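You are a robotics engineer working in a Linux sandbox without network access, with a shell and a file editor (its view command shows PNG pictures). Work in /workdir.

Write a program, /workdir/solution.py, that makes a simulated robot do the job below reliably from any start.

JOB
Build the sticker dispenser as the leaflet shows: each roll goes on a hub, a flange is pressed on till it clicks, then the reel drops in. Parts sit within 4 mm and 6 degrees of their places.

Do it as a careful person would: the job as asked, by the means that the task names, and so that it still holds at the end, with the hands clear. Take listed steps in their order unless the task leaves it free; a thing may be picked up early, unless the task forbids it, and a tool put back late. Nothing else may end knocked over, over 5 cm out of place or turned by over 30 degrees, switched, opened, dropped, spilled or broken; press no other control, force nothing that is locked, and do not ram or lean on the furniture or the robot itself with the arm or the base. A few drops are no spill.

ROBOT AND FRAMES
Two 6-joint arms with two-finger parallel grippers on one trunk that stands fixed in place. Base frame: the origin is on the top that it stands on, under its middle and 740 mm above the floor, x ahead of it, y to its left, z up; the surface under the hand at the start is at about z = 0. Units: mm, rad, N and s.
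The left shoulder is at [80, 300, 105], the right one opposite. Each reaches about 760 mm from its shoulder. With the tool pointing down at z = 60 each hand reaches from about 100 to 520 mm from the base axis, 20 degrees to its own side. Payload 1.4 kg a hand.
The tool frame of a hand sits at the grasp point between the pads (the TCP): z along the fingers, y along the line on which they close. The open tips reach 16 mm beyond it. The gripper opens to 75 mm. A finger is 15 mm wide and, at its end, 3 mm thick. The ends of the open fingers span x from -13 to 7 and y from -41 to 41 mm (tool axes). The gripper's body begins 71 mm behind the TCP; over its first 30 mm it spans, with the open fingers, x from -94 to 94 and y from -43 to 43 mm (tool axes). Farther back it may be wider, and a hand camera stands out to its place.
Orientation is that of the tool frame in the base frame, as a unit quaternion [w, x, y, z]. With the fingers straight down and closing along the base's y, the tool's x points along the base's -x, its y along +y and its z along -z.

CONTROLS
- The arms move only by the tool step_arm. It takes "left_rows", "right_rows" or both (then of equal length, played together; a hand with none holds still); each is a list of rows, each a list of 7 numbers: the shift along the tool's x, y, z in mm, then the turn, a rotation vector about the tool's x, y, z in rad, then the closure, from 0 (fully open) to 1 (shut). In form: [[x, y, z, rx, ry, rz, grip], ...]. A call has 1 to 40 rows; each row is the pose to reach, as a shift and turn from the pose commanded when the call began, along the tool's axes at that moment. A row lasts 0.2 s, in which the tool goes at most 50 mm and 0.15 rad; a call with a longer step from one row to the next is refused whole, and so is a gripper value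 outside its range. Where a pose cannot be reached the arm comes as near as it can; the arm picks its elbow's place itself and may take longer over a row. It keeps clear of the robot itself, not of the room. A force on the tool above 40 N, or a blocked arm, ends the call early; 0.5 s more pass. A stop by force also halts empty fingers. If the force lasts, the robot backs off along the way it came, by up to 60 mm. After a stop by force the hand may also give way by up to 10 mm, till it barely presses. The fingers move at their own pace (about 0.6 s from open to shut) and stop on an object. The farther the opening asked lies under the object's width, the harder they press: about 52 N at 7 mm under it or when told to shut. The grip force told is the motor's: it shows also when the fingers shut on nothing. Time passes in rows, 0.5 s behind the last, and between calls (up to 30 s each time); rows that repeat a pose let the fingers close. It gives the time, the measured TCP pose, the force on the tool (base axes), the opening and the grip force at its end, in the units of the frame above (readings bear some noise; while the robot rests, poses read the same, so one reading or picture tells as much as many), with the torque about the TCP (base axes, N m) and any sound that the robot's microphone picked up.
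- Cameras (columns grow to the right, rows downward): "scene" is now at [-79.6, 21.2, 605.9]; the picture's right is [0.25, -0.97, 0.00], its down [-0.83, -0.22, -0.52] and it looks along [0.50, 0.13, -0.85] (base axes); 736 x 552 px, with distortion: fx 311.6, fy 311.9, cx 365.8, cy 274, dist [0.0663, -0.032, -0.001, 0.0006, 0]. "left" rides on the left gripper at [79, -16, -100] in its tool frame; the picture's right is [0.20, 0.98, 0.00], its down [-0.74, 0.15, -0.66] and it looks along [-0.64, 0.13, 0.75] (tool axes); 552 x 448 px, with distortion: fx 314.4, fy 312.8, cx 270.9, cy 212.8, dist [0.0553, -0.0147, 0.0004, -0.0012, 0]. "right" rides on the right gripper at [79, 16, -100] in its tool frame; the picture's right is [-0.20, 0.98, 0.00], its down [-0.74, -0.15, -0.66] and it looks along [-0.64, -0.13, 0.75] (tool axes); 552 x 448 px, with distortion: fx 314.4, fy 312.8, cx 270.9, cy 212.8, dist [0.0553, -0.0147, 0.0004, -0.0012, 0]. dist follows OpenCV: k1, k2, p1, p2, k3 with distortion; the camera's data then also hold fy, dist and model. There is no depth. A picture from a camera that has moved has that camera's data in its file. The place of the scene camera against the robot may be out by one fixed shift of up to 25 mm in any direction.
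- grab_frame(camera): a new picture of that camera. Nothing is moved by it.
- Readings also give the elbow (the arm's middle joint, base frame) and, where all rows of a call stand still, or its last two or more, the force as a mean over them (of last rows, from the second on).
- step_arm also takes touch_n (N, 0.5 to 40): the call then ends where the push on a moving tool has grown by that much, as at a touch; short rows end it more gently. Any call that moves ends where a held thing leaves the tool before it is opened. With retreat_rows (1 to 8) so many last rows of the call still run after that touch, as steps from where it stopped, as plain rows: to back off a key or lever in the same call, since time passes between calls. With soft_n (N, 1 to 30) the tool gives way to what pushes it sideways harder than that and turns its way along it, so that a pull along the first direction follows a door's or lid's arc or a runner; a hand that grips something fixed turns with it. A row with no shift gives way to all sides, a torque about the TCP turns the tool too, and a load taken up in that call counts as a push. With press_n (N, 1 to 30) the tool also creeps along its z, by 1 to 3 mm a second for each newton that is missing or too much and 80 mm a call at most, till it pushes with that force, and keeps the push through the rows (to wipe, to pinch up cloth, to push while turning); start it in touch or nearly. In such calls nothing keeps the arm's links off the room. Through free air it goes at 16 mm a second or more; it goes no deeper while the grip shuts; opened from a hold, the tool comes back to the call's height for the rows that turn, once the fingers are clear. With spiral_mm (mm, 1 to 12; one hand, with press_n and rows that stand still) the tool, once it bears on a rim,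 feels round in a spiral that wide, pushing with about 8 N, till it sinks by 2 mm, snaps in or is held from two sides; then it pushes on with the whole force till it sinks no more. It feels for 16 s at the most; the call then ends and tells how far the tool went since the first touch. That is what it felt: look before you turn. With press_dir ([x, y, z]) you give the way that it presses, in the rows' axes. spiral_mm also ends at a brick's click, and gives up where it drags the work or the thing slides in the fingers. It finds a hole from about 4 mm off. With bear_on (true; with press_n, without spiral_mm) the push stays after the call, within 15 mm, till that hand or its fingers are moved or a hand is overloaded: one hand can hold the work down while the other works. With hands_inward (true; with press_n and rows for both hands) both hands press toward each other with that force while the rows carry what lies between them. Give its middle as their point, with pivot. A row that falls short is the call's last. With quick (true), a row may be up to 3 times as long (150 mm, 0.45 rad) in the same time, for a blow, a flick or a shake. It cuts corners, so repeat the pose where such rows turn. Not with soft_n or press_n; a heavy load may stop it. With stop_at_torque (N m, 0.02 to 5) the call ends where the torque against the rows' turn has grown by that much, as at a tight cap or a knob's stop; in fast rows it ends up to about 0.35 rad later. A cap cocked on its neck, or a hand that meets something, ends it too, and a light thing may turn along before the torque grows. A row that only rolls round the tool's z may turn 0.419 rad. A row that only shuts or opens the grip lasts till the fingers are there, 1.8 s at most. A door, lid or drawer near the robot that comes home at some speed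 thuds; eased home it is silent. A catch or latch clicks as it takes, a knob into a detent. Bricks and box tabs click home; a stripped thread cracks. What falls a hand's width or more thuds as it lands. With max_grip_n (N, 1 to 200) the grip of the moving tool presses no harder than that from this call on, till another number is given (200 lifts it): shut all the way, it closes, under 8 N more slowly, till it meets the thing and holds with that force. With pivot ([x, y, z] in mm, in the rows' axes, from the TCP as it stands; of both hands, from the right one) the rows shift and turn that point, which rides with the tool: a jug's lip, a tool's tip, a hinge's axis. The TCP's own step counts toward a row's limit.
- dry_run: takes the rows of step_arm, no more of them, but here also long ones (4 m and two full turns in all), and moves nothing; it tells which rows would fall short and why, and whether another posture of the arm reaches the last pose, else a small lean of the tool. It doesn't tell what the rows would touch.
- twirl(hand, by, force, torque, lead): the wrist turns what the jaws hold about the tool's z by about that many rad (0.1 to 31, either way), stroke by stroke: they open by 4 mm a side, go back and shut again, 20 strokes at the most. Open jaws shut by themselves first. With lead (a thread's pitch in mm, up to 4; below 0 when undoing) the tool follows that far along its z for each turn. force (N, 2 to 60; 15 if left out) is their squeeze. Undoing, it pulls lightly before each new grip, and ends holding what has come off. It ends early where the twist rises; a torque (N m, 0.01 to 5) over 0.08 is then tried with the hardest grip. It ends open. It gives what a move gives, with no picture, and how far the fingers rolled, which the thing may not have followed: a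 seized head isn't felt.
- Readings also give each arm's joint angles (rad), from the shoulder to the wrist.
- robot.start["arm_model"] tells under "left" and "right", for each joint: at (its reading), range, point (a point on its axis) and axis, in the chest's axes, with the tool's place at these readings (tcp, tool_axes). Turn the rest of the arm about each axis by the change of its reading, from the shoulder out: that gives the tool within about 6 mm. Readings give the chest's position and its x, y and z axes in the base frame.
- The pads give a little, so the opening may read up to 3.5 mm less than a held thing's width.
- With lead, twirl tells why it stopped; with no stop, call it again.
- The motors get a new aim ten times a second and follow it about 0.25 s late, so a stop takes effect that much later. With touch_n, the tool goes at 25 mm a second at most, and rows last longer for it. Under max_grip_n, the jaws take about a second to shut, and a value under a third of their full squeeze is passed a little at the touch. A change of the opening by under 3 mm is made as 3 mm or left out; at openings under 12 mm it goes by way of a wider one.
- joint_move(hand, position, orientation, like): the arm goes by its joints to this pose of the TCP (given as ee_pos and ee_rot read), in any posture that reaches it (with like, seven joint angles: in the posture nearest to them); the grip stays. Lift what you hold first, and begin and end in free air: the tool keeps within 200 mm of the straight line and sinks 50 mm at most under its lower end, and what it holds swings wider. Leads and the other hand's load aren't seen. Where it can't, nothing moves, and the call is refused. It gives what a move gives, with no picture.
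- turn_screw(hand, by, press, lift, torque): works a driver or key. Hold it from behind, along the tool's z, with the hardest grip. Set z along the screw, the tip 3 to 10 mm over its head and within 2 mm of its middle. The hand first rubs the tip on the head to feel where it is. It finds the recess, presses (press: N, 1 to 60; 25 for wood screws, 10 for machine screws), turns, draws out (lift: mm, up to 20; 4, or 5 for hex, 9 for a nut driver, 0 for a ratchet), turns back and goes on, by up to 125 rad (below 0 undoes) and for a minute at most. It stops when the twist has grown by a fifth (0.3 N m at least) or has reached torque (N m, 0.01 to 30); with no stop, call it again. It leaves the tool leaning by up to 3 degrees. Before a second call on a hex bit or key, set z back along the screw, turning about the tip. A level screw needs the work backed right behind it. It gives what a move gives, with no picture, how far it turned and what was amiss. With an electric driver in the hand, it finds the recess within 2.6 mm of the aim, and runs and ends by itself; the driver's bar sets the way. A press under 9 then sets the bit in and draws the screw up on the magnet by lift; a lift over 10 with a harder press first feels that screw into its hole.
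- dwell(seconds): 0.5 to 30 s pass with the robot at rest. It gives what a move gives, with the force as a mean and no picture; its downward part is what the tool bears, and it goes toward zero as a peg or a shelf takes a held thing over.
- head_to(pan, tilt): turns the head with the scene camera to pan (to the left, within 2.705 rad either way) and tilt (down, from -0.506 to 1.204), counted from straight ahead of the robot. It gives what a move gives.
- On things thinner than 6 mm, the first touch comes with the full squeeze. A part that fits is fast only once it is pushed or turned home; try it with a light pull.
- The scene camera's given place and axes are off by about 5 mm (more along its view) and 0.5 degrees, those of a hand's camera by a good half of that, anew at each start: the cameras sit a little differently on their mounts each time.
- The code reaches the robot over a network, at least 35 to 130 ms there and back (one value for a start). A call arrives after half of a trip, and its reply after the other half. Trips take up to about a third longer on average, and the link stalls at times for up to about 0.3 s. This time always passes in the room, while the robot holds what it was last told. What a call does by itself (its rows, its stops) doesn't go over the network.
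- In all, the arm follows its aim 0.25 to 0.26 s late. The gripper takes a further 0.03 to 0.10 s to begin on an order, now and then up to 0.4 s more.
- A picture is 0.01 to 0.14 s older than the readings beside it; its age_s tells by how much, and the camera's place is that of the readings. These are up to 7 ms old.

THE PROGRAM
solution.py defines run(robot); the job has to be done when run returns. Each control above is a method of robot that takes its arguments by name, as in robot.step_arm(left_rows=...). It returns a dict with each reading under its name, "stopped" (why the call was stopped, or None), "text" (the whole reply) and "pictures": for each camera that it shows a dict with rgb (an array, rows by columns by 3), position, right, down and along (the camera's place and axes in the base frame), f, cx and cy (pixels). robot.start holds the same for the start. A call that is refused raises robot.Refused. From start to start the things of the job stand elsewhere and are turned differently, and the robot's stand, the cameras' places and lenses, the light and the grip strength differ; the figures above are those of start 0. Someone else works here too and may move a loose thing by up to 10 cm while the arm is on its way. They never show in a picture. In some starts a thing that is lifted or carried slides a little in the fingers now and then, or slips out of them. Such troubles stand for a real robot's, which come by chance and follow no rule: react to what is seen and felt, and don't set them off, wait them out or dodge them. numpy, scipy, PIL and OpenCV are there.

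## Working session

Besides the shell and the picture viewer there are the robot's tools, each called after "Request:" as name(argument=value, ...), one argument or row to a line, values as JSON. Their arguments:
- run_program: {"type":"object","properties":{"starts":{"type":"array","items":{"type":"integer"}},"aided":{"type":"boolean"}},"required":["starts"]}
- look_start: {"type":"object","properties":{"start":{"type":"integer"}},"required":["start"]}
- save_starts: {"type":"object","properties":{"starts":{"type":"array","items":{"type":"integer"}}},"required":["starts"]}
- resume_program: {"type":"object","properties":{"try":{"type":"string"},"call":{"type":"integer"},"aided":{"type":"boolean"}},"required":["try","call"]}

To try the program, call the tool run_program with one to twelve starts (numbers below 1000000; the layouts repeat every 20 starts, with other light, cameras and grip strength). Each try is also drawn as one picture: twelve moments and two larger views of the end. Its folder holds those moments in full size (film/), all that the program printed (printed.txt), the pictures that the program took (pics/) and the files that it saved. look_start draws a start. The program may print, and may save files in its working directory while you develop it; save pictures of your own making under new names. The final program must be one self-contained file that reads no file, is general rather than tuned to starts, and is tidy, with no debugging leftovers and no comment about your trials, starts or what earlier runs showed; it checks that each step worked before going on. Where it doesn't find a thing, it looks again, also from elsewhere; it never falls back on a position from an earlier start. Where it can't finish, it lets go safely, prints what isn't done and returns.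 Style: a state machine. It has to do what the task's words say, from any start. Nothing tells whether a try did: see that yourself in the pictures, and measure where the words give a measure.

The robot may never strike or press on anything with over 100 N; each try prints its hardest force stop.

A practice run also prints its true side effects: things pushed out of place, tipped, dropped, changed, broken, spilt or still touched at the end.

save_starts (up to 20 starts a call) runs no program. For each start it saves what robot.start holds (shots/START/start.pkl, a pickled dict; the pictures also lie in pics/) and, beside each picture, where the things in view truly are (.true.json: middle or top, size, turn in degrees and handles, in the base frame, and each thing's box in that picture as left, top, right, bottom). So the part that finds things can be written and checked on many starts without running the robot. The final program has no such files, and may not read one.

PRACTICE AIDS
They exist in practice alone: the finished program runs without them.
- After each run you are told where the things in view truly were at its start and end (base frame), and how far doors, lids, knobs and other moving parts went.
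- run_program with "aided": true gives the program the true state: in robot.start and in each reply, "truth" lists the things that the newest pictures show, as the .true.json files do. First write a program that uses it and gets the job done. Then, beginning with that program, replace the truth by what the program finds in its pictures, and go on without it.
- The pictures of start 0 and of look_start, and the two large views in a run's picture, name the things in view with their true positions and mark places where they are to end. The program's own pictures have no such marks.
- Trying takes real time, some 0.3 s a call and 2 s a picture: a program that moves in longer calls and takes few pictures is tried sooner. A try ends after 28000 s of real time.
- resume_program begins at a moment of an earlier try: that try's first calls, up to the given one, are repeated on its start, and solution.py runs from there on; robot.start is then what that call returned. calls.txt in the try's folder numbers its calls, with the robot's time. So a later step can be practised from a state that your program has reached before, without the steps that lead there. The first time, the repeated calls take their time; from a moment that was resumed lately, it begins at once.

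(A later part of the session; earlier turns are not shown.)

View /workdir/runs/040_start112/film.png

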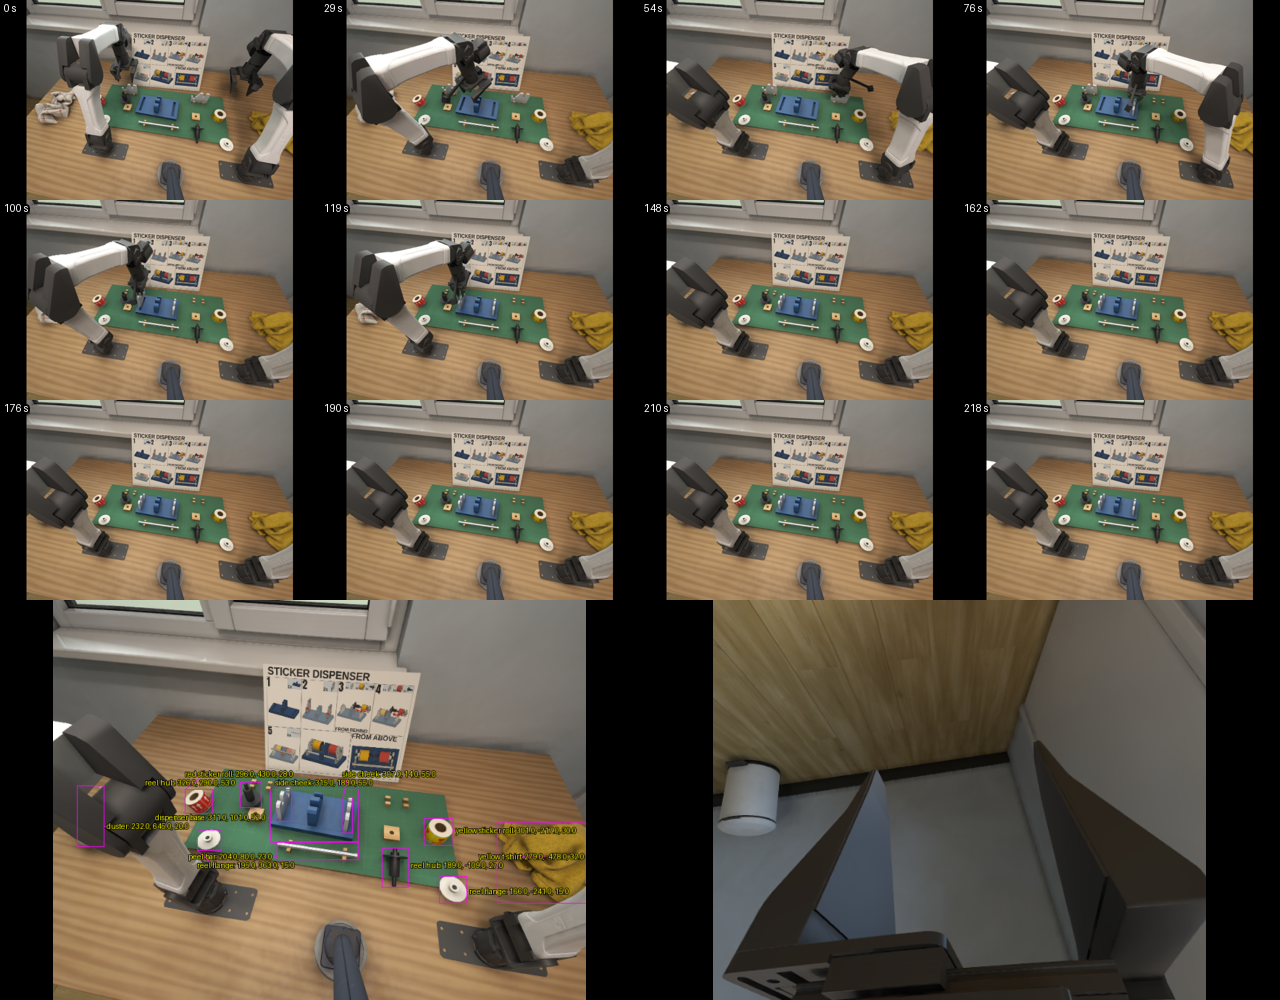

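```bash
cd /workdir && cat src/40_room.py src/45_arm.py
```

```text
# ---------------------------------------------------------------- the room

CELL = 9.0
TABLE = np.stack(np.meshgrid(np.arange(-20, 620, CELL), np.arange(-850, 851, CELL), [0], indexing='ij'), 3)[:, :, 0]
INVENTORY = ('base', 'cheek', 'cheek', 'bar', 'yellow', 'red', 'hub', 'hub', 'flange', 'flange')
COLOURS = {'base': BLUE, 'cheek': WHITE, 'bar': STEEL, 'yellow': YELLOW, 'red': RED, 'hub': BLACK, 'flange': WHITE}
# The tilts (degrees) in which a part comes to rest, and in how many headings each is tried.
ATTITUDES = {'base': [(0, 36)], 'cheek': [(0, 24), (90, 24), (-90, 24)], 'bar': [(90, 48)],
             'yellow': [(0, 1), (90, 16)], 'red': [(0, 1), (90, 16)], 'flange': [(0, 1), (15, 4), (180, 1), (155, 6)],
             'hub': [(0, 1), (38, 12), (75, 16), (105, 16)]}

# How far parts shift in their holders, along their own axes.
PLAY = {'cheek': (0.7, 1.2, 0.2), 'hub': (0.5, 0.5, 0.6), 'bar': (0.4, 0.4, 4)}


class Room:
    """What is known of the work place. Loose parts are either placed, missing or in a hand."""

    def __init__(self):
        self.board, self.leaflet = None, None
        self.strange, self.clutter = np.zeros(TABLE.shape[:2], np.uint8), np.zeros(TABLE.shape[:2])
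        self.placed, self.missing = [], [Body(kind, np.eye(4)) for kind in INVENTORY]
        posts = [Shape().drum(50, 0, 160, BLACK).box((-38, 38), (-103, 103), (0, 8), BLACK).done()] * 2
        self.posts = [Body('arm', pose(foot_of(side) * [1, 1, 0]), shape=post) for side, post in zip((1, -1), posts)]
        self.posts.append(Body('mast', pose(), shape=Shape().drum(48, 0, 50, ANY).drum(25, 50, 600, ANY).done()))

    @property
    def bodies(self):
        return [body for body in [self.board, *self.placed, self.leaflet] if body]

    def parts(self, kind):
        return [body for body in self.placed if body.kind == kind]

    def is_sure_of(self, body):
        """Whether a hand's camera has seen a thing where the model has it."""
        return body is self.board or body.inspected and body in self.placed

    def floor(self, points, part=None):
        """The height of the table, the board or the base's plate under points, for a part to lie on."""
        def over(body, half):
            return (abs(carry(inverse(body.T), points)[..., :2]) < half).all(-1)
        plates = [] if part is None or part.kind == 'base' else self.parts('base')
        return BOARD_TOP * over(self.board, BOARD_HALF) + sum(PLATE * over(base, (110, 60)) for base in plates)

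    def lose(self, body):
        self.placed.remove(body)
        self.missing.append(body)

    def attach(self, part, holder):
        self.placed.remove(part)
        holder.riders.append(part)

    def detach(self, part, holder):
        holder.riders.remove(part)
        self.placed.append(part)
        part.inspected, part.cov = False, spread(1.5, 1.5)

    def shed(self, hub):
        """Counts the outermost part on a hub as missing."""
        part = hub.riders.pop()
        part.held = part.inspected = False
        self.missing.append(part)

    def centre_up(self, hub):
        """Sets a hub in its block, and the parts on a hub, back to the middle of their small play."""
        for block in block_seats(self.board):
            if hub.snug and block.holds(hub, 2.5, 2):
                hub.move(block.nearest(hub, hub.T))
                hub.cov = spread((0.4, 0.4, 0.1), 0.2)
        loose = 0 if hub.snug else 1
        for rider, z, axial in zip(hub.riders, (ROLL_SEAT + loose, FLANGE_SEAT), (0.1 + 0.7 * loose, 0.2)):
            rider.T, rider.cov = hub.T @ pose(z * EZ), spread((0.3, 0.3, axial), 0.2, hub.T[:3, :3])

    def put(self, body, match):
        if body in self.missing:
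            self.missing.remove(body)
            self.placed.append(body)
            body.inspected = False
        body.move(match.T)
        body.cov, body.level, body.snug = match.cov, match.body.level, match.body.snug

    def find_board(self, view):
        """Finds the board as the green rectangle of its size, and sets the scene camera by it."""
        x, y = np.meshgrid(np.arange(-100, 800, 5.0), np.arange(-900, 900, 5.0), indexing='ij')
        pixels = view.project(np.stack([x, y, x * 0 + BOARD_TOP], 2))
        green = np.float32((view.sample(view.colour_maps[GREEN], pixels) - 0.4) * view.shows(pixels))
        u, v = np.meshgrid(*[np.arange(-390, 391, 5.0)] * 2, indexing='ij')
        best = []
        for yaw in np.arange(-40, 41, 2) * DEG:
            local = np.stack([u, v], 2) @ turn(EZ * yaw)[:2, :2]
            score = cv2.filter2D(green, -1, np.float32((abs(local) < BOARD_HALF).all(2)), borderType=cv2.BORDER_CONSTANT)
            best.append((score.max(), x.flat[score.argmax()], y.flat[score.argmax()], yaw))
        _, x, y, yaw = max(best)
        board = Body('board', yawed((x, y, BOARD_TOP), yaw), spread((8, 8, 0.01), (0.01, 0.01, 1.5)))
        view.cov = spread((4, 4, 7), 0.5)
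        board.move(candidates(view, board, [board], count=1)[0])
        outline, _ = refine(view, [board], {board: board.T, view: view.T}, reach=(8, 5, 3))
        if len(outline) > 60 and outline.support().mean() > 0.35:
            self.board, board.cov = board, None
            self.find_leaflet(view)

    def find_leaflet(self, view):
        """Looks for the leaflet behind the board."""
        sheet = Body('leaflet', self.board.T @ pose((170, 0, -BOARD_TOP)), spread((12, 70, 1), (0.2, 1, 3)))
        match = fit(view, sheet, [self.board], reach=(8, 5, 3))
        if match.good:
            self.leaflet = match.body
            self.leaflet.cov = None

    def usual_places(self, body):
        """The holders on the board that are meant for a part, and its seats on other parts.

        The bar may also lie in its notches with either collar up on a cheek.
        """
        places = {'cheek': [yawed((*xy, 0), yaw) for xy in STANDS for yaw in (0, np.pi)],
                  'bar': [pose(BAR_REST, turn(EX * np.pi / 2))],
                  'hub': [seat.relative for seat in block_seats(self.board)]}.get(body.kind, [])
        seats = [seat.T for seat in seats_for(self, body)]
        if body.kind == 'bar':
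            seats += [T @ pose((-5.5, 0, 7 * s), turn(EY * s * 3.6 * DEG)) for T in seats for s in (-1, 1)]
        return [self.board.T @ T for T in places] + seats

    def resting(self, body, R, middle):
        """A twin of a body, turned so, that lies on the floor with its middle over a point."""
        twin = body.twin(pose(middle - R @ body.shape.middle, R))
        twin.move(shifted(twin.T, EZ * (self.floor(middle, body) - twin.lowest())))
        twin.snug = False
        return twin

    def search(self, view, body, near=None, reach=150):
        """Looks for a part, all over the table or near a point. Returns the best good match, or None."""
        others = [other for other in self.bodies if other is not body] + view.load
        matches = []
        for seed in self.seeds(view, body, others, near, reach):
            matches.append(self.recognise(view, body, others, seed))
        matches = [match for match in matches if match.distinct and self.is_free(match.body, body)]
        return max(matches, key=lambda match: match.score, default=None)

    def is_free(self, twin, body):
        """Whether a part could be there: not inside another, under the floor or floating over it."""
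        others = [other for other in members(self.bodies) if other not in body.group]
        threaded = [seat.holder for seat in seats_for(self, body) if seat.holder.kind == 'hub' and seat.holds(twin, 25, 8)]
        inner = carry(twin.T, (twin.shape.points + twin.shape.middle) / 2)
        deep = np.mean(distance([other for other in others if other not in threaded], inner) < -2)
        return deep < 0.15 and -9 < twin.lowest() < 9 + 85 * (distance(others, carry(twin.T, twin.shape.points)).min() < 8)

    def unexplained(self, view, pixels, others):
        """For each colour the evidence at these pixels that known things do not account for."""
        flat = pixels.reshape(-1, 2)
        due = view.cast(view.rays(flat), members(others))[1]
        new = np.where(due == ANY, 1, 1 - view.colour_fit(flat, due)).reshape(pixels.shape[:-1])
        return np.array([view.sample(layer, pixels) * new for layer in view.colour_maps])

    def seeds(self, view, body, others, near, reach):
        """Places where much of a part's colour is seen."""
        points = TABLE + (self.floor(TABLE, body) + min(body.shape.middle[2] * 0.7, 25) + 2)[..., None] * EZ
        pixels = view.project(points)
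        steep = unit(view.centre - points)[..., 2] > 0.35
        allowed = view.shows(pixels) & steep & (carry(inverse(view.T), points)[..., 2] > 60)
        if near is not None:
            allowed &= np.linalg.norm((TABLE - near)[..., :2], axis=2) < reach
        if self.leaflet:
            local = carry(inverse(self.leaflet.T), points)
            allowed &= (local[..., 0] < 0) | (abs(local[..., 1]) > 215)
        kinds = [member.kind for member in body.group]
        colour = COLOURS[next((kind for kind in kinds if kind in ('base', 'yellow', 'red')), body.kind)]
        evidence = np.zeros(allowed.shape, np.float32)
        if allowed.any():
            evidence[allowed] = self.unexplained(view, pixels[allowed][:, None], others)[colour, :, 0]
        size = 5 if body.kind in ('base', 'bar') else 1.8
        evidence = cv2.GaussianBlur(evidence, (0, 0), size) - 0.7 * cv2.GaussianBlur(evidence, (0, 0), 3 * size)
        seeds = []
        while len(seeds) < 5 and evidence.max() > (0.03 if body.kind == 'bar' else 0.1):
            seeds.append(points.reshape(-1, 3)[evidence.argmax()])
            evidence[np.linalg.norm(points - seeds[-1], axis=2) < 22 * size] = 0
        return seeds

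    def recognise(self, view, body, others, seed):
        """The best match for a part near a point, from its silhouettes in all the ways it can lie."""
        scale = view.focal[0] / np.linalg.norm(seed - view.centre)
        step = 1.25 * body.shape.radius * scale / 18
        more = 4 + int(35 * scale / step)
        line = np.arange(-18 - more, 19 + more) * step
        pixels = view.project(seed) + np.stack(np.meshgrid(line, line), 2)
        evidence = np.float32((self.unexplained(view, pixels, others) - 0.35) * view.shows(pixels))
        rays = view.rays(pixels[more:-more, more:-more].reshape(-1, 2))
        ranked = []
        for rank, (tilt, count) in enumerate(ATTITUDES[body.kind]):
            tried = []
            for heading in np.arange(count) * 2 * np.pi / count:
                twin = self.resting(body, turn(EZ * heading) @ turn(EY * tilt * DEG), seed)
                twin.move(shifted(twin.T, view.on_level(view.project(seed), twin.centre[2]) - twin.centre))
                colours = view.cast(rays, twin.group)[1].reshape(37, 37)
                score = sum((cv2.matchTemplate(evidence[c], np.float32(colours == c), cv2.TM_CCORR)
                             for c in np.unique(colours) if c != ANY), np.zeros((2 * more + 1,) * 2))
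                row, column = np.unravel_index(score.argmax(), score.shape)
                middle = view.on_level(pixels[row + 18, column + 18], twin.centre[2])
                tried.append((score.max(), rank, self.resting(body, twin.T[:3, :3], middle)))
            ranked += sorted(tried, key=lambda entry: -entry[0])[:4 if body.kind in ('base', 'cheek') else 2]
        best, matches = max(entry[0] for entry in ranked), []
        for score, rank, twin in ranked:
            if score >= best - 0.4 * abs(best):
                twin.level = body.kind == 'base'
                twin.cov = twin.leeway(6, 6) if twin.level else spread((6, 6, 3), 10)
                matches.append(self.levelled(view, fit(view, twin, others, [twin.T], reach=(7, 4, 3)), others))
                matches[-1].score -= (rank > 0) * 0.25 / scale * (body.kind != 'cheek')
        return max(matches, key=lambda match: match.score)

    def levelled(self, view, match, others):
        """The match of a part that stands flat on the floor, if that is about as good as the given one."""
        body = match.body
        if body.kind == 'bar':
            return self.laid_down(view, body.twin(), others)
        if angle(body.axis, EZ) > 14 * DEG or body.lowest() > self.floor(body.centre, body) + 8:
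            return match
        twin = self.resting(body, swing(body.axis, EZ) @ body.T[:3, :3], body.centre)
        twin.level, twin.cov = True, spread((3, 3, 0.3), (0.2, 0.2, 3))
        level = fit(view, twin, others, [twin.T], reach=(4, 3))
        return level if level.score > match.score - 0.08 * abs(match.score) else match

    def laid_down(self, view, bar, others):
        """The match of the bar as it rests on what is under it, since its shine leaves its distance in doubt."""
        along, slopes = np.linspace(-97.5, 97.5, 27), np.linspace(-0.6, 0.6, 241)
        for _ in range(3):
            line = carry(bar.T, np.outer(along, EZ))
            heights = np.arange(0, max(line[:, 2].max(), 0) + 12, 0.5)
            columns = (line[:, None] * [1, 1, 0] + np.outer(heights, EZ)).reshape(-1, 3)
            solid = distance([body for body in members(others) if not body.held], columns, 1) < 0.3
            ground = (solid.reshape(len(along), -1) * heights).max(1) + np.where(abs(along) > 95, 8, 6)
            middles = (ground - np.outer(slopes, along)).max(1)
            levels = middles.min() + slopes[middles.argmin()] * along[[0, -1]]
            rays = line[[0, -1]] - view.centre
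            a, b = view.centre + rays * ((levels - view.centre[2]) / np.minimum(rays[:, 2], -20))[:, None]
            bar.move(pose((a + b) / 2, swing(bar.axis, unit(b - a)) @ bar.T[:3, :3]))
        bar.level, bar.cov = True, spread((3, 3, 0.3), (0.2, 0.2, 2))
        return fit(view, bar, others, [bar.T], reach=(4, 3))

    def in_holder(self, view, body, near=None):
        """The match of a part in one of its holders, anywhere or near some points, or None."""
        others = [other for other in self.bodies if other is not body] + view.load
        matches = []
        for twin in [body.twin(T) for T in self.usual_places(body)]:
            close = near is None or np.linalg.norm(twin.centre - near, axis=1).min() < 40
            if close and view.inside(view.project(twin.centre), -60) and self.is_free(twin, body):
                twin.level = twin.snug = True
                twin.cov = spread(PLAY.get(body.kind, (0.8, 0.8, 0.3)), 0.3, twin.T[:3, :3])
                matches.append(fit(view, twin, others, reach=(3,)))
        return max([match for match in matches if match.good and match.seen > 0.5 and match.colour > 0.65],
                   key=lambda match: match.score, default=None)

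    def note_clutter(self, view):
        """Marks where other things lie on the table, with a height that grows with their size."""
        pixels = view.project(TABLE)
        evidence = self.unexplained(view, pixels, self.bodies)
        strange = (evidence[[YELLOW, RED, BLUE, STEEL]].sum(0) > 0.5) & (self.floor(TABLE) == 0)
        shown = view.shows(pixels)
        self.strange[shown] = strange[shown]
        blobs = cv2.morphologyEx(self.strange, cv2.MORPH_OPEN, np.ones((4, 4), np.uint8))
        depth = cv2.distanceTransform(blobs, cv2.DIST_L2, 3) * CELL
        self.clutter = cv2.dilate(np.minimum(30 * blobs + 1.5 * depth, 115), np.ones((3, 3), np.uint8))

    def over_clutter(self, points):
        """How high points are above those other things."""
        cell = np.clip(((points[:, :2] - TABLE[0, 0, :2]) / CELL).round().astype(int), 0, np.array(TABLE.shape[:2]) - 1)
        height = self.clutter[cell[:, 0], cell[:, 1]]
        return np.where(height > 0, points[:, 2] - height, np.inf)

    def take_stock(self, view):
        """Looks for every part that is missing."""
        failed = set()
        for body in sorted(self.missing, key=lambda body: INVENTORY.index(body.kind)):
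            if body.kind not in failed:
                match = self.in_holder(view, body) or self.search(view, body)
                if match:
                    self.put(body, match)
                else:
                    failed.add(body.kind)


def distance(bodies, points, far=40.0):
    """Each point's distance from the nearest of these bodies, up to far (one figure, or one for each point)."""
    least = np.array(np.broadcast_to(far, len(points)), float)
    for body in bodies:
        local = carry(inverse(body.T), points)
        near = np.flatnonzero(np.maximum(body.shape.lo - local, local - body.shape.hi).max(1) < least)
        if len(near):
            least[near] = np.minimum(least[near], body.shape.distance(local[near]))
    return least


def hide_robot(view, arms):
    """Takes arms (side, joint angles) and the scene camera's mast out of account in a view."""
    ball = np.array([p for p in product((-1, 0, 1), repeat=3) if any(p)], float)
    ball, into = unit(ball) * 1.08, inverse(view.T)
    for side, q in arms:
        chain, radii = arm_balls(side, q)
        for k in range(len(chain) - 1):
            view.hide(carry(into, np.vstack([chain[k] + ball * radii[k], chain[k + 1] + ball * radii[k + 1]])), 1)
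        view.hide(carry(into, foot_of(side) * [1, 1, 0] + list(product((-42, 42), (-108, 108), (0, 8)))), 1)
    view.hide(carry(into, np.vstack([ball * 55 + (0, 0, 10), ball * 26 + (-90, 0, 420)])), 1)
# ---------------------------------------------------------------- the arms

class Trouble(Exception):
    """A step did not work. The state machine looks at the room again and goes on from there."""


class Arm:
    """One arm: its readings, what the pictures have taught about its errors, and its moves.

    error holds six joint offsets, a shift of the whole arm, a shift of the camera on the tool,
    and a twist that stands for play and flex and fades as the arm moves on.
    """

    FLEETING = np.r_[0.6, 0.6, 0.6, np.full(3, 0.2 * DEG)] ** 2
    LAG = np.array([0.25, 0.42, 0.45, 0.38, 0.25, 0.25]) * DEG
    STIFFNESS = np.array([80, 90, 90, 15, 12, 12]) * 1e3

    def __init__(self, robot, name):
        self.robot, self.name, self.side = robot, name, SIDE[name]
        self.error, self.cov, self.q, self.heard = np.zeros(18), np.zeros((18, 18)), None, set()
        self.read(robot.start)
        self.aim, self.anchored, self.sag, self.closure = self.q, False, np.zeros(6), 0.0
        self.load, self.grasp, self.width, self.mishaps = None, None, 0.0, Counter()
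        self.given = inverse(skeleton(self.side, self.q)[1]) @ View(robot.start['pictures'][name]).T
        self.mount, self.mounts = self.given, []
        # The joints' offsets turn the hand by degrees, but in the middle of its range shift it little.
        usual = joint_angles(self.side, tilted((390, 300 * self.side, 90), 0, 0))
        mix = np.eye(18)
        mix[6:9, :6] = -self.sensitivity(usual, np.eye(4))[:3, :6]
        sizes = np.r_[np.array([1, 1, 1.2, 2.6, 2.2, 2.8]) * DEG, 10, 10, 5, 3.5, 2, 4, np.sqrt(self.FLEETING)]
        self.cov = mix @ np.diag(sizes ** 2) @ mix.T

    def read(self, reply):
        q = np.array(reply[self.name + '_joint angles'])[[0, 1, 3, 4, 5, 6]]
        if self.q is not None and abs(q - self.q).max() > 0.002:
            keep = np.r_[np.ones(12), np.full(6, 0.9 * np.exp(-abs(q - self.q).max() / 0.2))]
            self.error *= keep
            self.cov = self.cov * np.outer(keep, keep) + np.diag((1 - keep ** 2) * np.r_[np.zeros(12), self.FLEETING])
        self.q, self.gap, self.reply = q, reply[self.name + '_finger_gap'], reply
        self.force = np.array(reply[self.name + '_force'])
        self.heard.update(sound for sound in ('snap', 'click', 'pop') if sound in reply.get('text', ''))

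    @property
    def clicked(self):
        return bool(self.heard & {'snap', 'click'})

    def carrier(self, q, error):
        """The pose that a tool would have on which the camera sat as given."""
        T = skeleton(self.side, q + error[:6])[1] @ pose(error[9:12])
        return nudged(T, error[12:] + np.r_[error[6:9], 0, 0, 0], T[:3, 3])

    def sensitivity(self, q, mount):
        """The twist of a thing on the tool for each error."""
        T = self.carrier(q, self.error) @ mount
        return np.array([twist_to(T, self.carrier(q, self.error + 1e-4 * e) @ mount, T[:3, 3]) for e in np.eye(18)]).T * 1e4

    def pose_at(self, q):
        return self.carrier(q, self.error) @ self.given @ inverse(self.mount)

    @property
    def T(self):
        """Where the tool truly is."""
        return self.pose_at(self.q)

    def joints(self, T):
        """The readings at which the tool is truly at T (any number of poses)."""
        T = T @ self.mount @ inverse(self.given)
        T[..., :3, :3] = turn(-self.error[15:]) @ T[..., :3, :3]
        T[..., :3, 3] -= self.error[6:9] + self.error[12:15] + T[..., :3, :3] @ self.error[9:12]
        return joint_angles(self.side, T) - self.error[:6]

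    def picture(self):
        """A picture from this hand, placed by the readings."""
        view = View(self.robot.grab_frame(camera=self.name)['pictures'][self.name])
        gripper = gripper_body(self.name, self.gap)
        if self.gap > 70 and len(self.mounts) < 9:
            self.find_fingers(view, gripper)
        H = self.sensitivity(self.q, self.given)
        view.T, view.mount, view.cov = self.T @ self.mount, self.mount, H @ self.cov @ H.T
        for _, _, corners in gripper.shape.hulls:
            view.hide(carry(inverse(self.mount), corners))
        view.load = [gripper] + [self.load] * bool(self.load)
        return view

    def find_fingers(self, view, gripper):
        """Learns from the fingers' edges how the camera sits on the tool."""
        view.mount, gripper.cov = self.given, spread((3.5, 2, 4), 0.3)
        match = fit(view, gripper, [], reach=(5, 3, 2))
        if match.edges > 0.35:
            self.mounts.append(twist_to(np.eye(4), match.T, gripper.centre))
            self.mount = inverse(nudged(np.eye(4), np.median(self.mounts, 0), gripper.centre)) @ self.given

    def learn(self, before, view, cov):
        """Takes in that the camera was found at view.T, with this covariance, rather than at before."""
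        gain = self.cov @ self.sensitivity(self.q, self.given).T @ np.linalg.inv(view.cov)
        self.error += gain @ twist_to(before, view.T, before[:3, 3])
        self.cov = self.cov - gain @ (view.cov - cov) @ gain.T
        self.cov = (self.cov + self.cov.T) / 2 + np.diag(np.r_[np.full(6, 0.01 * DEG), np.full(12, 0.0)] ** 2)

    # -------- moves

    def anchor(self):
        """Gives the arm a command in absolute terms, from which later rows are counted."""
        q = np.clip(self.q, LOW + 0.02, HIGH - 0.02)
        T = skeleton(self.side, q)[1]
        try:
            self.read(self.robot.joint_move(hand=self.name, position=T[:3, 3].tolist(), like=np.insert(q, 2, 0).tolist(),
                                            orientation=np.roll(Rotation.from_matrix(T[:3, :3]).as_quat(), 1).tolist()))
            self.anchored = True
        except self.robot.Refused:
            self.anchored = False
        self.aim = q

    def play(self, path, **options):
        """Commands joint angles, a row for each. Returns why the arm was stopped, or None."""
        for k in range(0, len(path), 40):
            back = inverse(skeleton(self.side, self.aim)[1])
            steps = [back @ skeleton(self.side, q)[1] for q in path[k:k + 40]]
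            rows = [[*T[:3, 3].tolist(), *turn_vector(T[:3, :3]).tolist(), self.closure] for T in steps]
            self.read(self.robot.step_arm(**{self.name + '_rows': rows}, **options))
            self.aim = path[k:k + 40][-1]
            if self.reply['stopped'] or 'out of reach' in self.reply['text']:
                self.aim, self.anchored, self.sag = self.q, False, np.zeros(6)
            if self.reply['stopped']:
                return self.reply['stopped']
        return None

    def drive(self, corners, pace=30.0):
        """Goes through joint angles in rows of pace mm, leading each joint by its friction's lag."""
        path, last, moved = [], self.aim, corners[0] - self.q
        lead = self.LAG * (np.tanh(moved / (0.12 * DEG)) + np.tanh(moved / (1.5 * DEG))) / 2
        self.sag = self.sag * np.exp(-abs(corners[-1] - self.q).max() / 0.5)
        for before, q in zip(corners[:1] + corners, corners):
            lead = np.clip(lead + 0.6 * (q - before), -self.LAG, self.LAG)
            path += self.rows(last, q + lead + self.sag, pace)
            last = path[-1]
        return self.play(path)

    def rows(self, start, end, pace):
        return list(np.clip(np.linspace(start, end, 2 + int(span(self.side, start, end) / pace))[1:], LOW + 0.003, HIGH - 0.003))

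    def line(self, goal, start=None):
        """Joint angles along the straight way of the tool to a pose."""
        start = self.T if start is None else start
        twist = twist_to(start, goal, start[:3, 3])
        count = 1 + int(np.linalg.norm(twist[:3]) / 6 + np.linalg.norm(twist[3:]) / 0.06)
        path = self.joints(np.array([nudged(start, twist * (k + 1) / count, start[:3, 3]) for k in range(count)]))
        if slack(path).min() < -0.03:
            raise Trouble('a move is out of reach')
        return list(path)

    def glide(self, goal, pace=10.0):
        return self.drive(self.line(goal), pace)

    def push(self, goal, point, force):
        """Aims so far beyond a pose that a point on the tool pushes there with a force."""
        q = self.joints(goal)
        give = self.sensitivity(q, pose(point))[:3, :6].T @ force / self.STIFFNESS
        return self.play(self.rows(self.aim, q + give + self.sag, 4))

    def lean_against(self, goal, gain):
        """Learns from what is left of the way to a pose how far the joints sag."""
        self.sag = np.clip(self.sag + gain * np.nan_to_num(self.joints(goal) - self.q), -1.5 * DEG, 1.5 * DEG)

    def miss(self, goal, point):
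        """The shift of a point on the tool (given in its frame) and the turn that are left to a pose."""
        return twist_to(self.T, goal, carry(self.T, point))

    def settle(self, goal, point, within=1.0, tries=4):
        """Corrects by the readings till a point on the tool is where it belongs."""
        for _ in range(tries):
            if np.linalg.norm(self.miss(goal, point) * [1, 1, 0.8, 30, 30, 30]) < within:
                return
            if self.glide(goal) or np.linalg.norm(self.miss(goal, point)[:3]) > 9:
                raise Trouble('the %s hand does not get to its place' % self.name)
            self.lean_against(goal, 0.3)

    def lower_load(self):
        """Goes straight down, as far as the arm reaches, till the load touches something."""
        drop = self.load.twin(self.T @ self.load.T).lowest() + 5
        path = self.joints(np.array([shifted(self.T, -EZ * down) for down in np.arange(0, max(drop, 1), 5)]))
        self.play(self.rows(self.aim, self.q, 10) + [q for q in path if slack(q) > 0], touch_n=12)

    def forget_load(self):
        """Returns the load, with its pose given in the room again."""
        part, self.load = self.load, None
        part.move(self.T @ part.T)
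        for body in part.group:
            body.held = False
        part.cov, part.inspected = spread(1.5, 2), False
        return part

    def set_gap(self, gap, **options):
        self.closure = float(np.clip(1 - gap / OPEN, 0, 1))
        return self.play([self.aim] * 2, **options)


def span(side, a, b):
    """The length of the way between two sets of joint angles; turns count by what a row allows."""
    poses = [skeleton(side, a + (b - a) * f)[1] for f in np.linspace(0, 1, 2 + int(abs(b - a).max() / 0.25))]
    steps = np.array([twist_to(A, B, A[:3, 3]) for A, B in zip(poses, poses[1:])])
    return max(np.linalg.norm(steps[:, :3], axis=1).max(), 310 * np.linalg.norm(steps[:, 3:], axis=1).max()) * len(steps)
```

```bash
cd /workdir && cat src/50_planner.py src/75_plans.py
```

```text
# ---------------------------------------------------------------- grasps

class Grasp:
    """A part's pose in the tool frame: one of its points between the pads, its top leaning towards the camera."""

    def __init__(self, point, lean, width, spin=0, depth=7.0, cost=0.0):
        R = turn(-EY * lean * DEG) @ DOWN @ turn(EZ * spin * DEG)
        self.T, self.lean, self.width, self.cost = pose(EZ * depth - R @ point, R), lean, width, cost

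    def as_held(self, T):
        grasp = copy(self)
        grasp.T = T
        return grasp


def roll_grasps():
    return [Grasp((0, 0, 21), lean, 54) for lean in range(-84, 85, 12)]


def flange_grasp(lean, aside, cost=0.0):
    """The boss between the fingertips, whose lowest corner is just above the disc and so far aside of the axis."""
    x, z = np.copysign(1, lean) * (aside - 5.5 * np.cos(lean * DEG)), 3.2 + 5.5 * abs(np.sin(lean * DEG))
    return Grasp((x, 0, z), lean, 20, depth=TIP, cost=cost + abs(lean + 6) / 25)


GRASPS = {
    'yellow': roll_grasps(), 'red': roll_grasps(),
    'hub': [Grasp((0, 0, 52), lean, 24) for lean in range(-120, 73, 12)] + [Grasp((0, 0, 57), 84, 24, depth=9)]
    + [Grasp((0, 0, 2), lean, 10, depth=10, cost=2) for lean in (90, 102, 114)],
    'spool': [Grasp((0, 0, 78), lean, 10, depth=9) for lean in range(-96, 49, 12)],
    'reel': [Grasp((0, 0, 36.5), lean, 54, cost=(54 - lean) / 4) for lean in (42, 46, 50, 54)]
    + [Grasp((0, 0, 43), lean, 54, cost=2 * (lean > 90)) for lean in (-110, -90, 66, 78, 90, 102, 114)],
    'flange': [flange_grasp(lean, 5.6) for lean in (-18, -12, -6, 0, 8)]
    + [flange_grasp(lean, aside, cost=2) for lean, aside in ((-42, 0.5), (-30, 2), (20, 1), (30, 0))]
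    + [Grasp((0, 0, 1.5), lean, 58, depth=12, cost=2) for lean in (-147, -135, -123, 114, 126, 138, 150)],
    'bar': [Grasp((0, 0, at), lean, 11, depth=depth, cost=at / 40 + depth / 4)
            for at, depth in product((30, 47), (5, 9.5, 11.5)) for lean in (60, 75, 90, 105, 120)],
    'cheek': [Grasp((0, 2, 57), lean, 10, spin) for lean in range(-48, 49, 12) for spin in (90, -90)]
    + [Grasp((0, 34.3, 64), lean, 21, spin, depth=13, cost=2) for lean in (-50, -42, 42, 50) for spin in (0, 180)]
    + [Grasp((0, y, z), lean, width, spin, depth=TIP, cost=4) for y, z, width in ((34.3, 65, 21), (-40.8, 39, 8.4))
       for lean in (-120, -105, -90, -75, -62, 52, 62, 75, 90) for spin in (0, 180)],
}


def stage_of(part):
    """A hub is called a spool once it has its roll, and a reel with the flange on."""
    return (part.kind, 'spool', 'reel')[len(part.riders)]


def grasps_for(part):
    return GRASPS[stage_of(part)]


@lru_cache(maxsize=None)
def symmetries(kind):
    """The poses in which a part looks as it does in its own frame."""
    if kind == 'cheek':
        return np.eye(4)[None]
    spins = [yawed((0, 0, 0), a) for a in np.arange(24) * 15 * DEG]
    flip = pose(2 * SHAPES[kind].middle, turn(EX * np.pi))
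    return np.array(spins + [T @ flip for T in spins if kind in ('yellow', 'red', 'bar')])


# ---------------------------------------------------------------- planning

def surface(bodies):
    """Points all over some bodies."""
    return np.vstack([carry(body.T, body.shape.edges(eye)[0][k::9])
                      for body in members(bodies) for k, eye in ((0, 999 * EX), (4, 999 * EY))])


def spread_over(poses, points):
    return (points @ poses[:, :3, :3].transpose(0, 2, 1) + poses[:, None, :3, 3]).reshape(-1, 3)


def clearance(obstacles, poses, points, radii, far=20.0):
    """How near some balls on the tool come to the obstacles or the table, at each of the tool's poses."""
    points, radii = spread_over(poses, points), np.tile(radii, len(poses))
    room = np.minimum(distance(obstacles, points, far + radii), points[:, 2]) - radii
    return room.reshape(len(poses), -1).min(1)


def awkwardness(q):
    """The cost of working at these joint angles; endless where they leave no room to correct."""
    room, cramped = slack(q), 30 - elbow_room(q)
    cost = 12 * np.maximum(0.25 - room, 0) + 0.15 * q[..., 5] ** 2 + 0.3 * (q[..., 4] - np.pi / 2) ** 2
    cost += 2.5 * np.maximum(1.2 - q[..., 2], 0)
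    return np.where((room > 0.05) & (cramped < 22), cost + 0.2 * np.maximum(cramped, 0), np.inf)


class Stance:
    """A tool pose T at which a part is taken or left. The empty hand comes and goes along its fingers."""

    BACK = 36.0

    def __init__(self, T, cost, opening):
        self.T, self.cost, self.opening = T, cost, opening

    @property
    def hover(self):
        return self.T @ pose((0, 0, -self.BACK))


class Station:
    """A pose of a part, from or to which it goes straight up or down by rise, among some obstacles."""

    def __init__(self, room, part, T, rise, obstacles, taking, blocked=False):
        self.room, self.part, self.rise, self.taking, self.blocked = room, part.twin(T), rise, taking, blocked
        self.obstacles = [body for body in obstacles + room.posts
                          if np.linalg.norm(body.centre - self.part.centre) < body.shape.radius + 380]
        self.known = {}

    def options(self, arm, grasp):
        """The tool's poses for a grasp, the cheapest for the arm first, and the best stance if known."""
        if (arm, grasp) not in self.known:
            poses = self.part.T @ symmetries(self.part.kind) @ inverse(grasp.T)
            ways = np.array([poses, poses @ pose((0, 0, -Stance.BACK)), pose((0, 0, self.rise)) @ poses])
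            cost = awkwardness(arm.joints(ways)).max(0) + 1.2 * (1 + poses[:, 2, 2])
            cost += (1.5 if self.taking else 4) * np.maximum(poses[:, 2, :3] @ arm.mount[:3, 2] + 0.5, 0)
            points, radii = hand_cloud(arm.name, grasp.width)
            cost[((poses[:, 2, :3] @ points.T + poses[:, 2, 3:] - radii).min(1) < 1) | self.blocked] = np.inf
            order = np.argsort(cost)
            self.known[arm, grasp] = [poses[order], cost[order], None]
        return self.known[arm, grasp]

    def bound(self, arm, grasp):
        _, costs, best = self.options(arm, grasp)
        return best.cost if best else costs[0]

    def stance(self, arm, grasp):
        entry = self.options(arm, grasp)
        if entry[2] is None:
            best = Stance(None, np.inf, 0)
            for T, cost in zip(*entry[:2]):
                if cost >= best.cost - 0.1:
                    break
                for spare, extra in ((20, 0), (11, 1)) if self.taking else ((9, 0),):
                    opening = min(grasp.width + spare, OPEN)
                    total = cost + extra
                    total += self.crowding(arm, T, grasp.width, opening) if total < best.cost else np.inf
                    best = Stance(T, total, opening) if total < best.cost else best
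            entry[2] = best
        return entry[2]

    def is_open(self, arms):
        """Whether any hand can work here at all."""
        return any(self.stance(*pair).cost < np.inf for pair in product(arms, grasps_for(self.part)))

    def crowding(self, arm, T, width, opening):
        """The cost of how near the hand comes to other things on its ways in and out."""
        empty = np.array([T @ pose((0, 0, -back)) for back in (0, 10, 22, Stance.BACK)])
        laden = np.array([shifted(T, EZ * up) for up in np.linspace(0, self.rise, 4)])
        opened, closed = hand_cloud(arm.name, opening), hand_cloud(arm.name, width)
        room = clearance(self.obstacles, empty, *opened).min()
        if room > 1:
            room = min(room, clearance(self.obstacles, laden, *closed).min())
        if room <= 1 or clearance(self.part.group, empty, *opened, far=3).min() < -0.5:
            return np.inf
        cloth = (self.room.over_clutter(carry(T, opened[0])) - opened[1]).min()
        return 8 / room + 0.05 * max(-cloth, 0)


class Leg:
    """One arm takes a part with one grasp and leaves it elsewhere."""

    def __init__(self, arm, grasp, take, leave):
        self.arm, self.grasp, self.take = arm, grasp, take
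        self.cost = 3 + grasp.cost + arm.mishaps[grasp] + take.cost + leave.cost


def best_leg(arms, grasps, start, end, limit=np.inf):
    """The cheapest leg between two stations, or None if there is none under the limit."""
    def bound(pair):
        first, second = (start, end) if len(start.known) > len(end.known) else (end, start)
        cost = 3 + pair[1].cost + first.bound(*pair)
        return cost + second.bound(*pair) if cost < limit else np.inf
    best = None
    for pair in sorted(product(arms, grasps), key=bound):
        if bound(pair) < limit - 0.3 and end.stance(*pair) and bound(pair) < limit - 0.3:
            leg = Leg(*pair, start.stance(*pair), end.stance(*pair))
            if leg.cost < limit:
                best, limit = leg, leg.cost
    return best


def way_clearance(room, arm, path, obstacles):
    """For each set of joint angles, how near the arm and its load come to anything."""
    points, radii = hand_cloud(arm.name, round(arm.gap))
    if arm.load:
        load = surface([arm.load])
        points, radii = np.vstack([points, load]), np.r_[radii, np.zeros(len(load))]
    poses = np.array([arm.pose_at(q) for q in path])
    links = np.array([skeleton(arm.side, q)[0][2:] for q in path]).reshape(-1, 3)
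    cloth = (room.over_clutter(spread_over(poses, points)).reshape(len(path), -1) - radii).min(1)
    return np.min([clearance(obstacles, poses, points, radii, far=30), np.maximum(cloth + 20, 12),
                   distance(obstacles, links, 80).reshape(len(path), -1).min(1) - 45], axis=0)


def route(room, arm, start, goal, obstacles):
    """Joint angles that lead from start to goal with room to spare, or None.

    The arm rises by its shoulder, swings over and comes down again; it may fold up on the way.
    """
    ends = way_clearance(room, arm, [start, goal], obstacles)
    tips = np.array([arm.pose_at(q)[:3, 3] for q in (start, goal)])
    checked = {}

    def spare(a, b):
        key = a.tobytes() + b.tobytes()
        if key not in checked:
            path = np.linspace(a, b, 3 + int(span(arm.side, a, b) / 14))
            away = np.linalg.norm(np.array([arm.pose_at(q)[:3, 3] for q in path])[:, None] - tips, axis=2)
            wanted = np.minimum(25, (ends - 2 + 0.25 * away).min(1))
            barred = slack(path[1:]).min() < -0.03 or elbow_room(path[1:]).min() < -5
            checked[key] = (way_clearance(room, arm, path, obstacles) - wanted).min() - 99 * barred
        return checked[key]

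    rises = sorted(product((0, 0.12, 0.25, 0.42, 0.65), repeat=2), key=sum)
    best = (-9, None)
    for folded, (a, b) in product((False, True), rises):
        corners = [start, start - SHOULDER * a, goal - SHOULDER * b, goal]
        if folded:
            corners[2:2] = [np.r_[q[0], FOLDED[1:4], q[4:]] for q in (start, goal)]
        corners = [start] + [q for last, q in zip(corners, corners[1:]) if abs(q - last).max() > 1e-6]
        least = 0.0
        for p, q in zip(corners, corners[1:]):
            least = min(least, spare(p, q)) if least > best[0] else least
        if least > best[0]:
            best = (least, corners[1:])
        if least == 0:
            break
    return best[1]


def hidden_share(eye, marks, bodies):
    """The share of some points that bodies hide from an eye."""
    far, rays = np.linalg.norm(marks - eye, axis=1), unit(marks - eye)
    hits = [body.shape.cast(carry(inverse(body.T), eye), rays @ body.T[:3, :3])[0] for body in bodies]
    return np.mean(np.min(hits, axis=0) < far - 4)


def viewpoint(room, arm, marks, own, used):
    """Joint angles at which the hand's camera sees some points best from well above, and their cost.

    The points are those of the own bodies. Places from which the camera has looked before are avoided.
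    """
    point, obstacles = marks.mean(0), members(room.bodies) + room.posts
    heading = np.arctan2(*(point - foot_of(arm.side))[1::-1])
    poses, costs = [], []
    for away, tilt, off, roll in product((215, 260, 330), range(-15, 50, 15), (20, 32), (0, -35, 35, -70, 70)):
        R = tilted(point, heading, tilt * DEG)[:3, :3] @ turn(EZ * roll * DEG)
        ray = R @ [-np.sin(off * DEG), 0.15 * arm.side * np.sin(off * DEG), np.cos(off * DEG)]
        T = pose(point - away * ray - R @ arm.mount[:3, 3], R)
        seen = carry(inverse(T @ arm.mount), marks)
        cut = (abs(seen[:, :2]) > seen[:, 2:] * (0.78, 0.62)).any(1).mean()
        stale = sum(np.linalg.norm(point - away * ray - eye) < 70 for eye in used)
        poses.append(T)
        costs.append(away / 60 + 3 * abs(ray[2] + 0.8) + 5 * cut + 2 * stale + 99 * (T[2, 3] < 135))
    angles = arm.joints(np.array(poses))
    costs, best = np.array(costs) + awkwardness(angles), (None, 50)
    for k in np.argsort(costs)[:50]:
        if costs[k] < best[1]:
            hand = [body.twin(poses[k] @ body.T) for body in [gripper_body(arm.name, arm.gap if arm.load else OPEN), arm.load] if body]
            screens = [body for body in obstacles if body not in members(own)] + members(hand)
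            cost = costs[k] + 5 * hidden_share((poses[k] @ arm.mount)[:3, 3], marks, screens)
            if cost < best[1] and way_clearance(room, arm, [angles[k]], obstacles)[0] > 22:
                best = (angles[k], cost)
    return best


def free_spots(room, part, count=8):
    """Level places on the board or in front of it, well apart, with room for a part."""
    points = carry(room.board.T, list(product((-200, -85, -50, -15, 20, 55, 85), range(-285, 286, 15), [0])))
    points[:, 2] = room.floor(points)
    others = [body for body in members(room.placed) if body not in part.group]
    holders = carry(room.board.T, [(*xy, 0) for xy in BLOCKS + STANDS + [(BAR_REST[0], y) for y in (-70, 70)]])
    free = np.min([distance(others, points + EZ * 8, 110), distance(room.posts, points, 170) - 60,
                   np.linalg.norm(points[:, None] - holders, axis=2).min(1) - 24], axis=0)
    free[(room.over_clutter(points) < 0) | (points[:, 0] < 130)] = 0
    spots = []
    while len(spots) < count and free.max() > 0.6 * part.shape.radius + 16:
        spots.append(points[free.argmax()])
        free[np.linalg.norm(points - spots[-1], axis=1) < 75] = 0
    return spots


FOLDED = joint_angles(1, tilted((340, 300, 235), 0, 28 * DEG))
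PARKED = np.r_[-1.35, FOLDED[1:]]
# ---------------------------------------------------------------- choosing what to do

def apart(thing, others):
    """How far across the table a part or a seat is from the nearest of some others."""
    return min(np.linalg.norm((thing.T - other.T)[:2, 3]) for other in others)


class Plan:
    """A leg that takes a part to a seat. Its cost includes that of the way on from there."""

    def __init__(self, leg, part, seat, onward=0.0):
        self.leg, self.arm, self.part, self.seat = leg, leg.arm, part, seat
        self.cost, self.troubles = leg.cost + seat.cost + onward, 0


class Planner:
    """Finds the next leg on the way of some part to some seat."""

    DETOUR = 20.0

    def __init__(self, room, hands, arms):
        self.room, self.hands, self.arms = room, hands, arms

    def next_leg(self, parts, seats):
        plan = self.direct(parts, seats) or self.relayed(parts, seats) or self.relayed(parts, seats, twice=True)
        return self.unburdening(plan) or plan if plan else self.toppling(parts) or self.clearing(parts, seats)

    def direct(self, parts, seats):
        """The cheapest plan that brings one of the parts to one of the seats, or None."""
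        best = None
        for part in parts:
            source = self.hands.source(part)
            for seat in seats:
                limit = best.cost - seat.cost if best else np.inf
                leg = best_leg(self.arms, grasps_for(part), source, self.hands.target(part, seat), limit)
                best = Plan(leg, part, seat) if leg else best
        return best

    def relayed(self, parts, seats, twice=False):
        """The first of the legs that lead to one of the seats by way of a rest, or of two rests; or None."""
        best = None
        for part in parts:
            def leg(start, end, spent=0.0):
                return best_leg(self.arms, grasps_for(part), start, end, best.cost - spent if best else np.inf)

            source, targets = self.hands.source(part), [self.hands.target(part, seat) for seat in seats]
            targets = [target for target in targets if target.is_open(self.arms)]
            stops = rests(self.room, part) if targets and source.is_open(self.arms) else []
            middle = (part.centre + seats[0].T[:3, 3]) / 2
            stops.sort(key=lambda stop: np.linalg.norm(stop.T[:3, 3] - middle))
            if twice:
                targets = [self.hands.target(part, stop) for stop in stops
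                           if any(leg(self.hands.source(part, stop.T), target) for target in targets)]
            for k, stop in enumerate(stops):
                if best and k >= 32:
                    break
                first = leg(source, self.hands.target(part, stop), 4)
                onward = first and self.hands.source(part, stop.T)
                for target in targets if first else ():
                    second = leg(onward, target, first.cost + stop.cost)
                    best = Plan(first, part, stop, second.cost) if second else best
        return best

    def removal(self, body, things):
        """A plan that takes a part to a rest well away from some parts and seats, or None."""
        return self.direct([body], [stop for stop in rests(self.room, body) if apart(stop, things) > 130])

    def unburdening(self, plan):
        """A plan that first takes away a hub that leans on the part of another plan, or None."""
        for hub in self.room.parts('hub') if plan.part.kind != 'hub' else ():
            if not hub.level and distance([plan.part], surface([hub])).min() < 2:
                return self.removal(hub, [plan.part, plan.seat])
        return None

    def toppling(self, parts):
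        """A plan that turns an overturned flange well past its edge and lets it tip onto its face, or None."""
        for part in [part for part in parts if part.kind == 'flange' and part.axis[2] < 0]:
            for tilt, up in ((65, 0), (70, 20), (70, 40), (75, 60)):
                plan = self.direct([part], rests(self.room, part, turn(EY * tilt * DEG), up))
                if plan:
                    return plan
        return None

    def clearing(self, parts, seats):
        """A plan that takes away a loose part that is in the way, or None."""
        things, holders = parts + seats, [seat.holder for seat in seats]
        loose = [body for body in self.room.placed if body.kind != 'base' and body not in holders and apart(body, things) < 190]
        for body in sorted(loose, key=lambda body: apart(body, things)):
            self.room.placed.remove(body)
            others = [part for part in parts if part is not body]
            helps = self.direct(others, seats) or self.relayed(others, seats)
            self.room.placed.append(body)
            plan = helps and self.removal(body, things)
            if plan:
                return plan
        return None

    def workplace(self, base, colour):
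        """The bare hub and the block with which a reel is made most easily."""
        def cost(parts, seat):
            plan = self.direct(parts, [seat])
            return plan.cost if plan else self.DETOUR

        def setting_up(hub, block):
            plan = self.direct([hub], [block]) or self.relayed([hub], [block])
            return plan.cost if plan else 2 * self.DETOUR

        options, hubs = [], self.room.parts('hub')
        for block in block_seats(self.room.board):
            there = [hub for hub in hubs if block.holds(hub)]
            for hub in [hub for hub in there or hubs if not hub.riders]:
                total, T = 0 if there else setting_up(hub, block), hub.T
                hub.move(block.T)
                total += cost(self.room.parts(colour), roll_seat(hub)) + cost(self.room.parts('flange'), flange_seat(hub))
                hub.riders = [Body(colour, roll_seat(hub).T), Body('flange', flange_seat(hub).T)]
                total += cost([hub], reel_seat(base, colour))
                hub.riders = []
                hub.move(T)
                options.append((total, hub, block))
        note('workplaces', np.array([o[0] for o in options]))  #D
        return min(options, key=lambda option: option[0], default=(0, None, None))[1:]
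```

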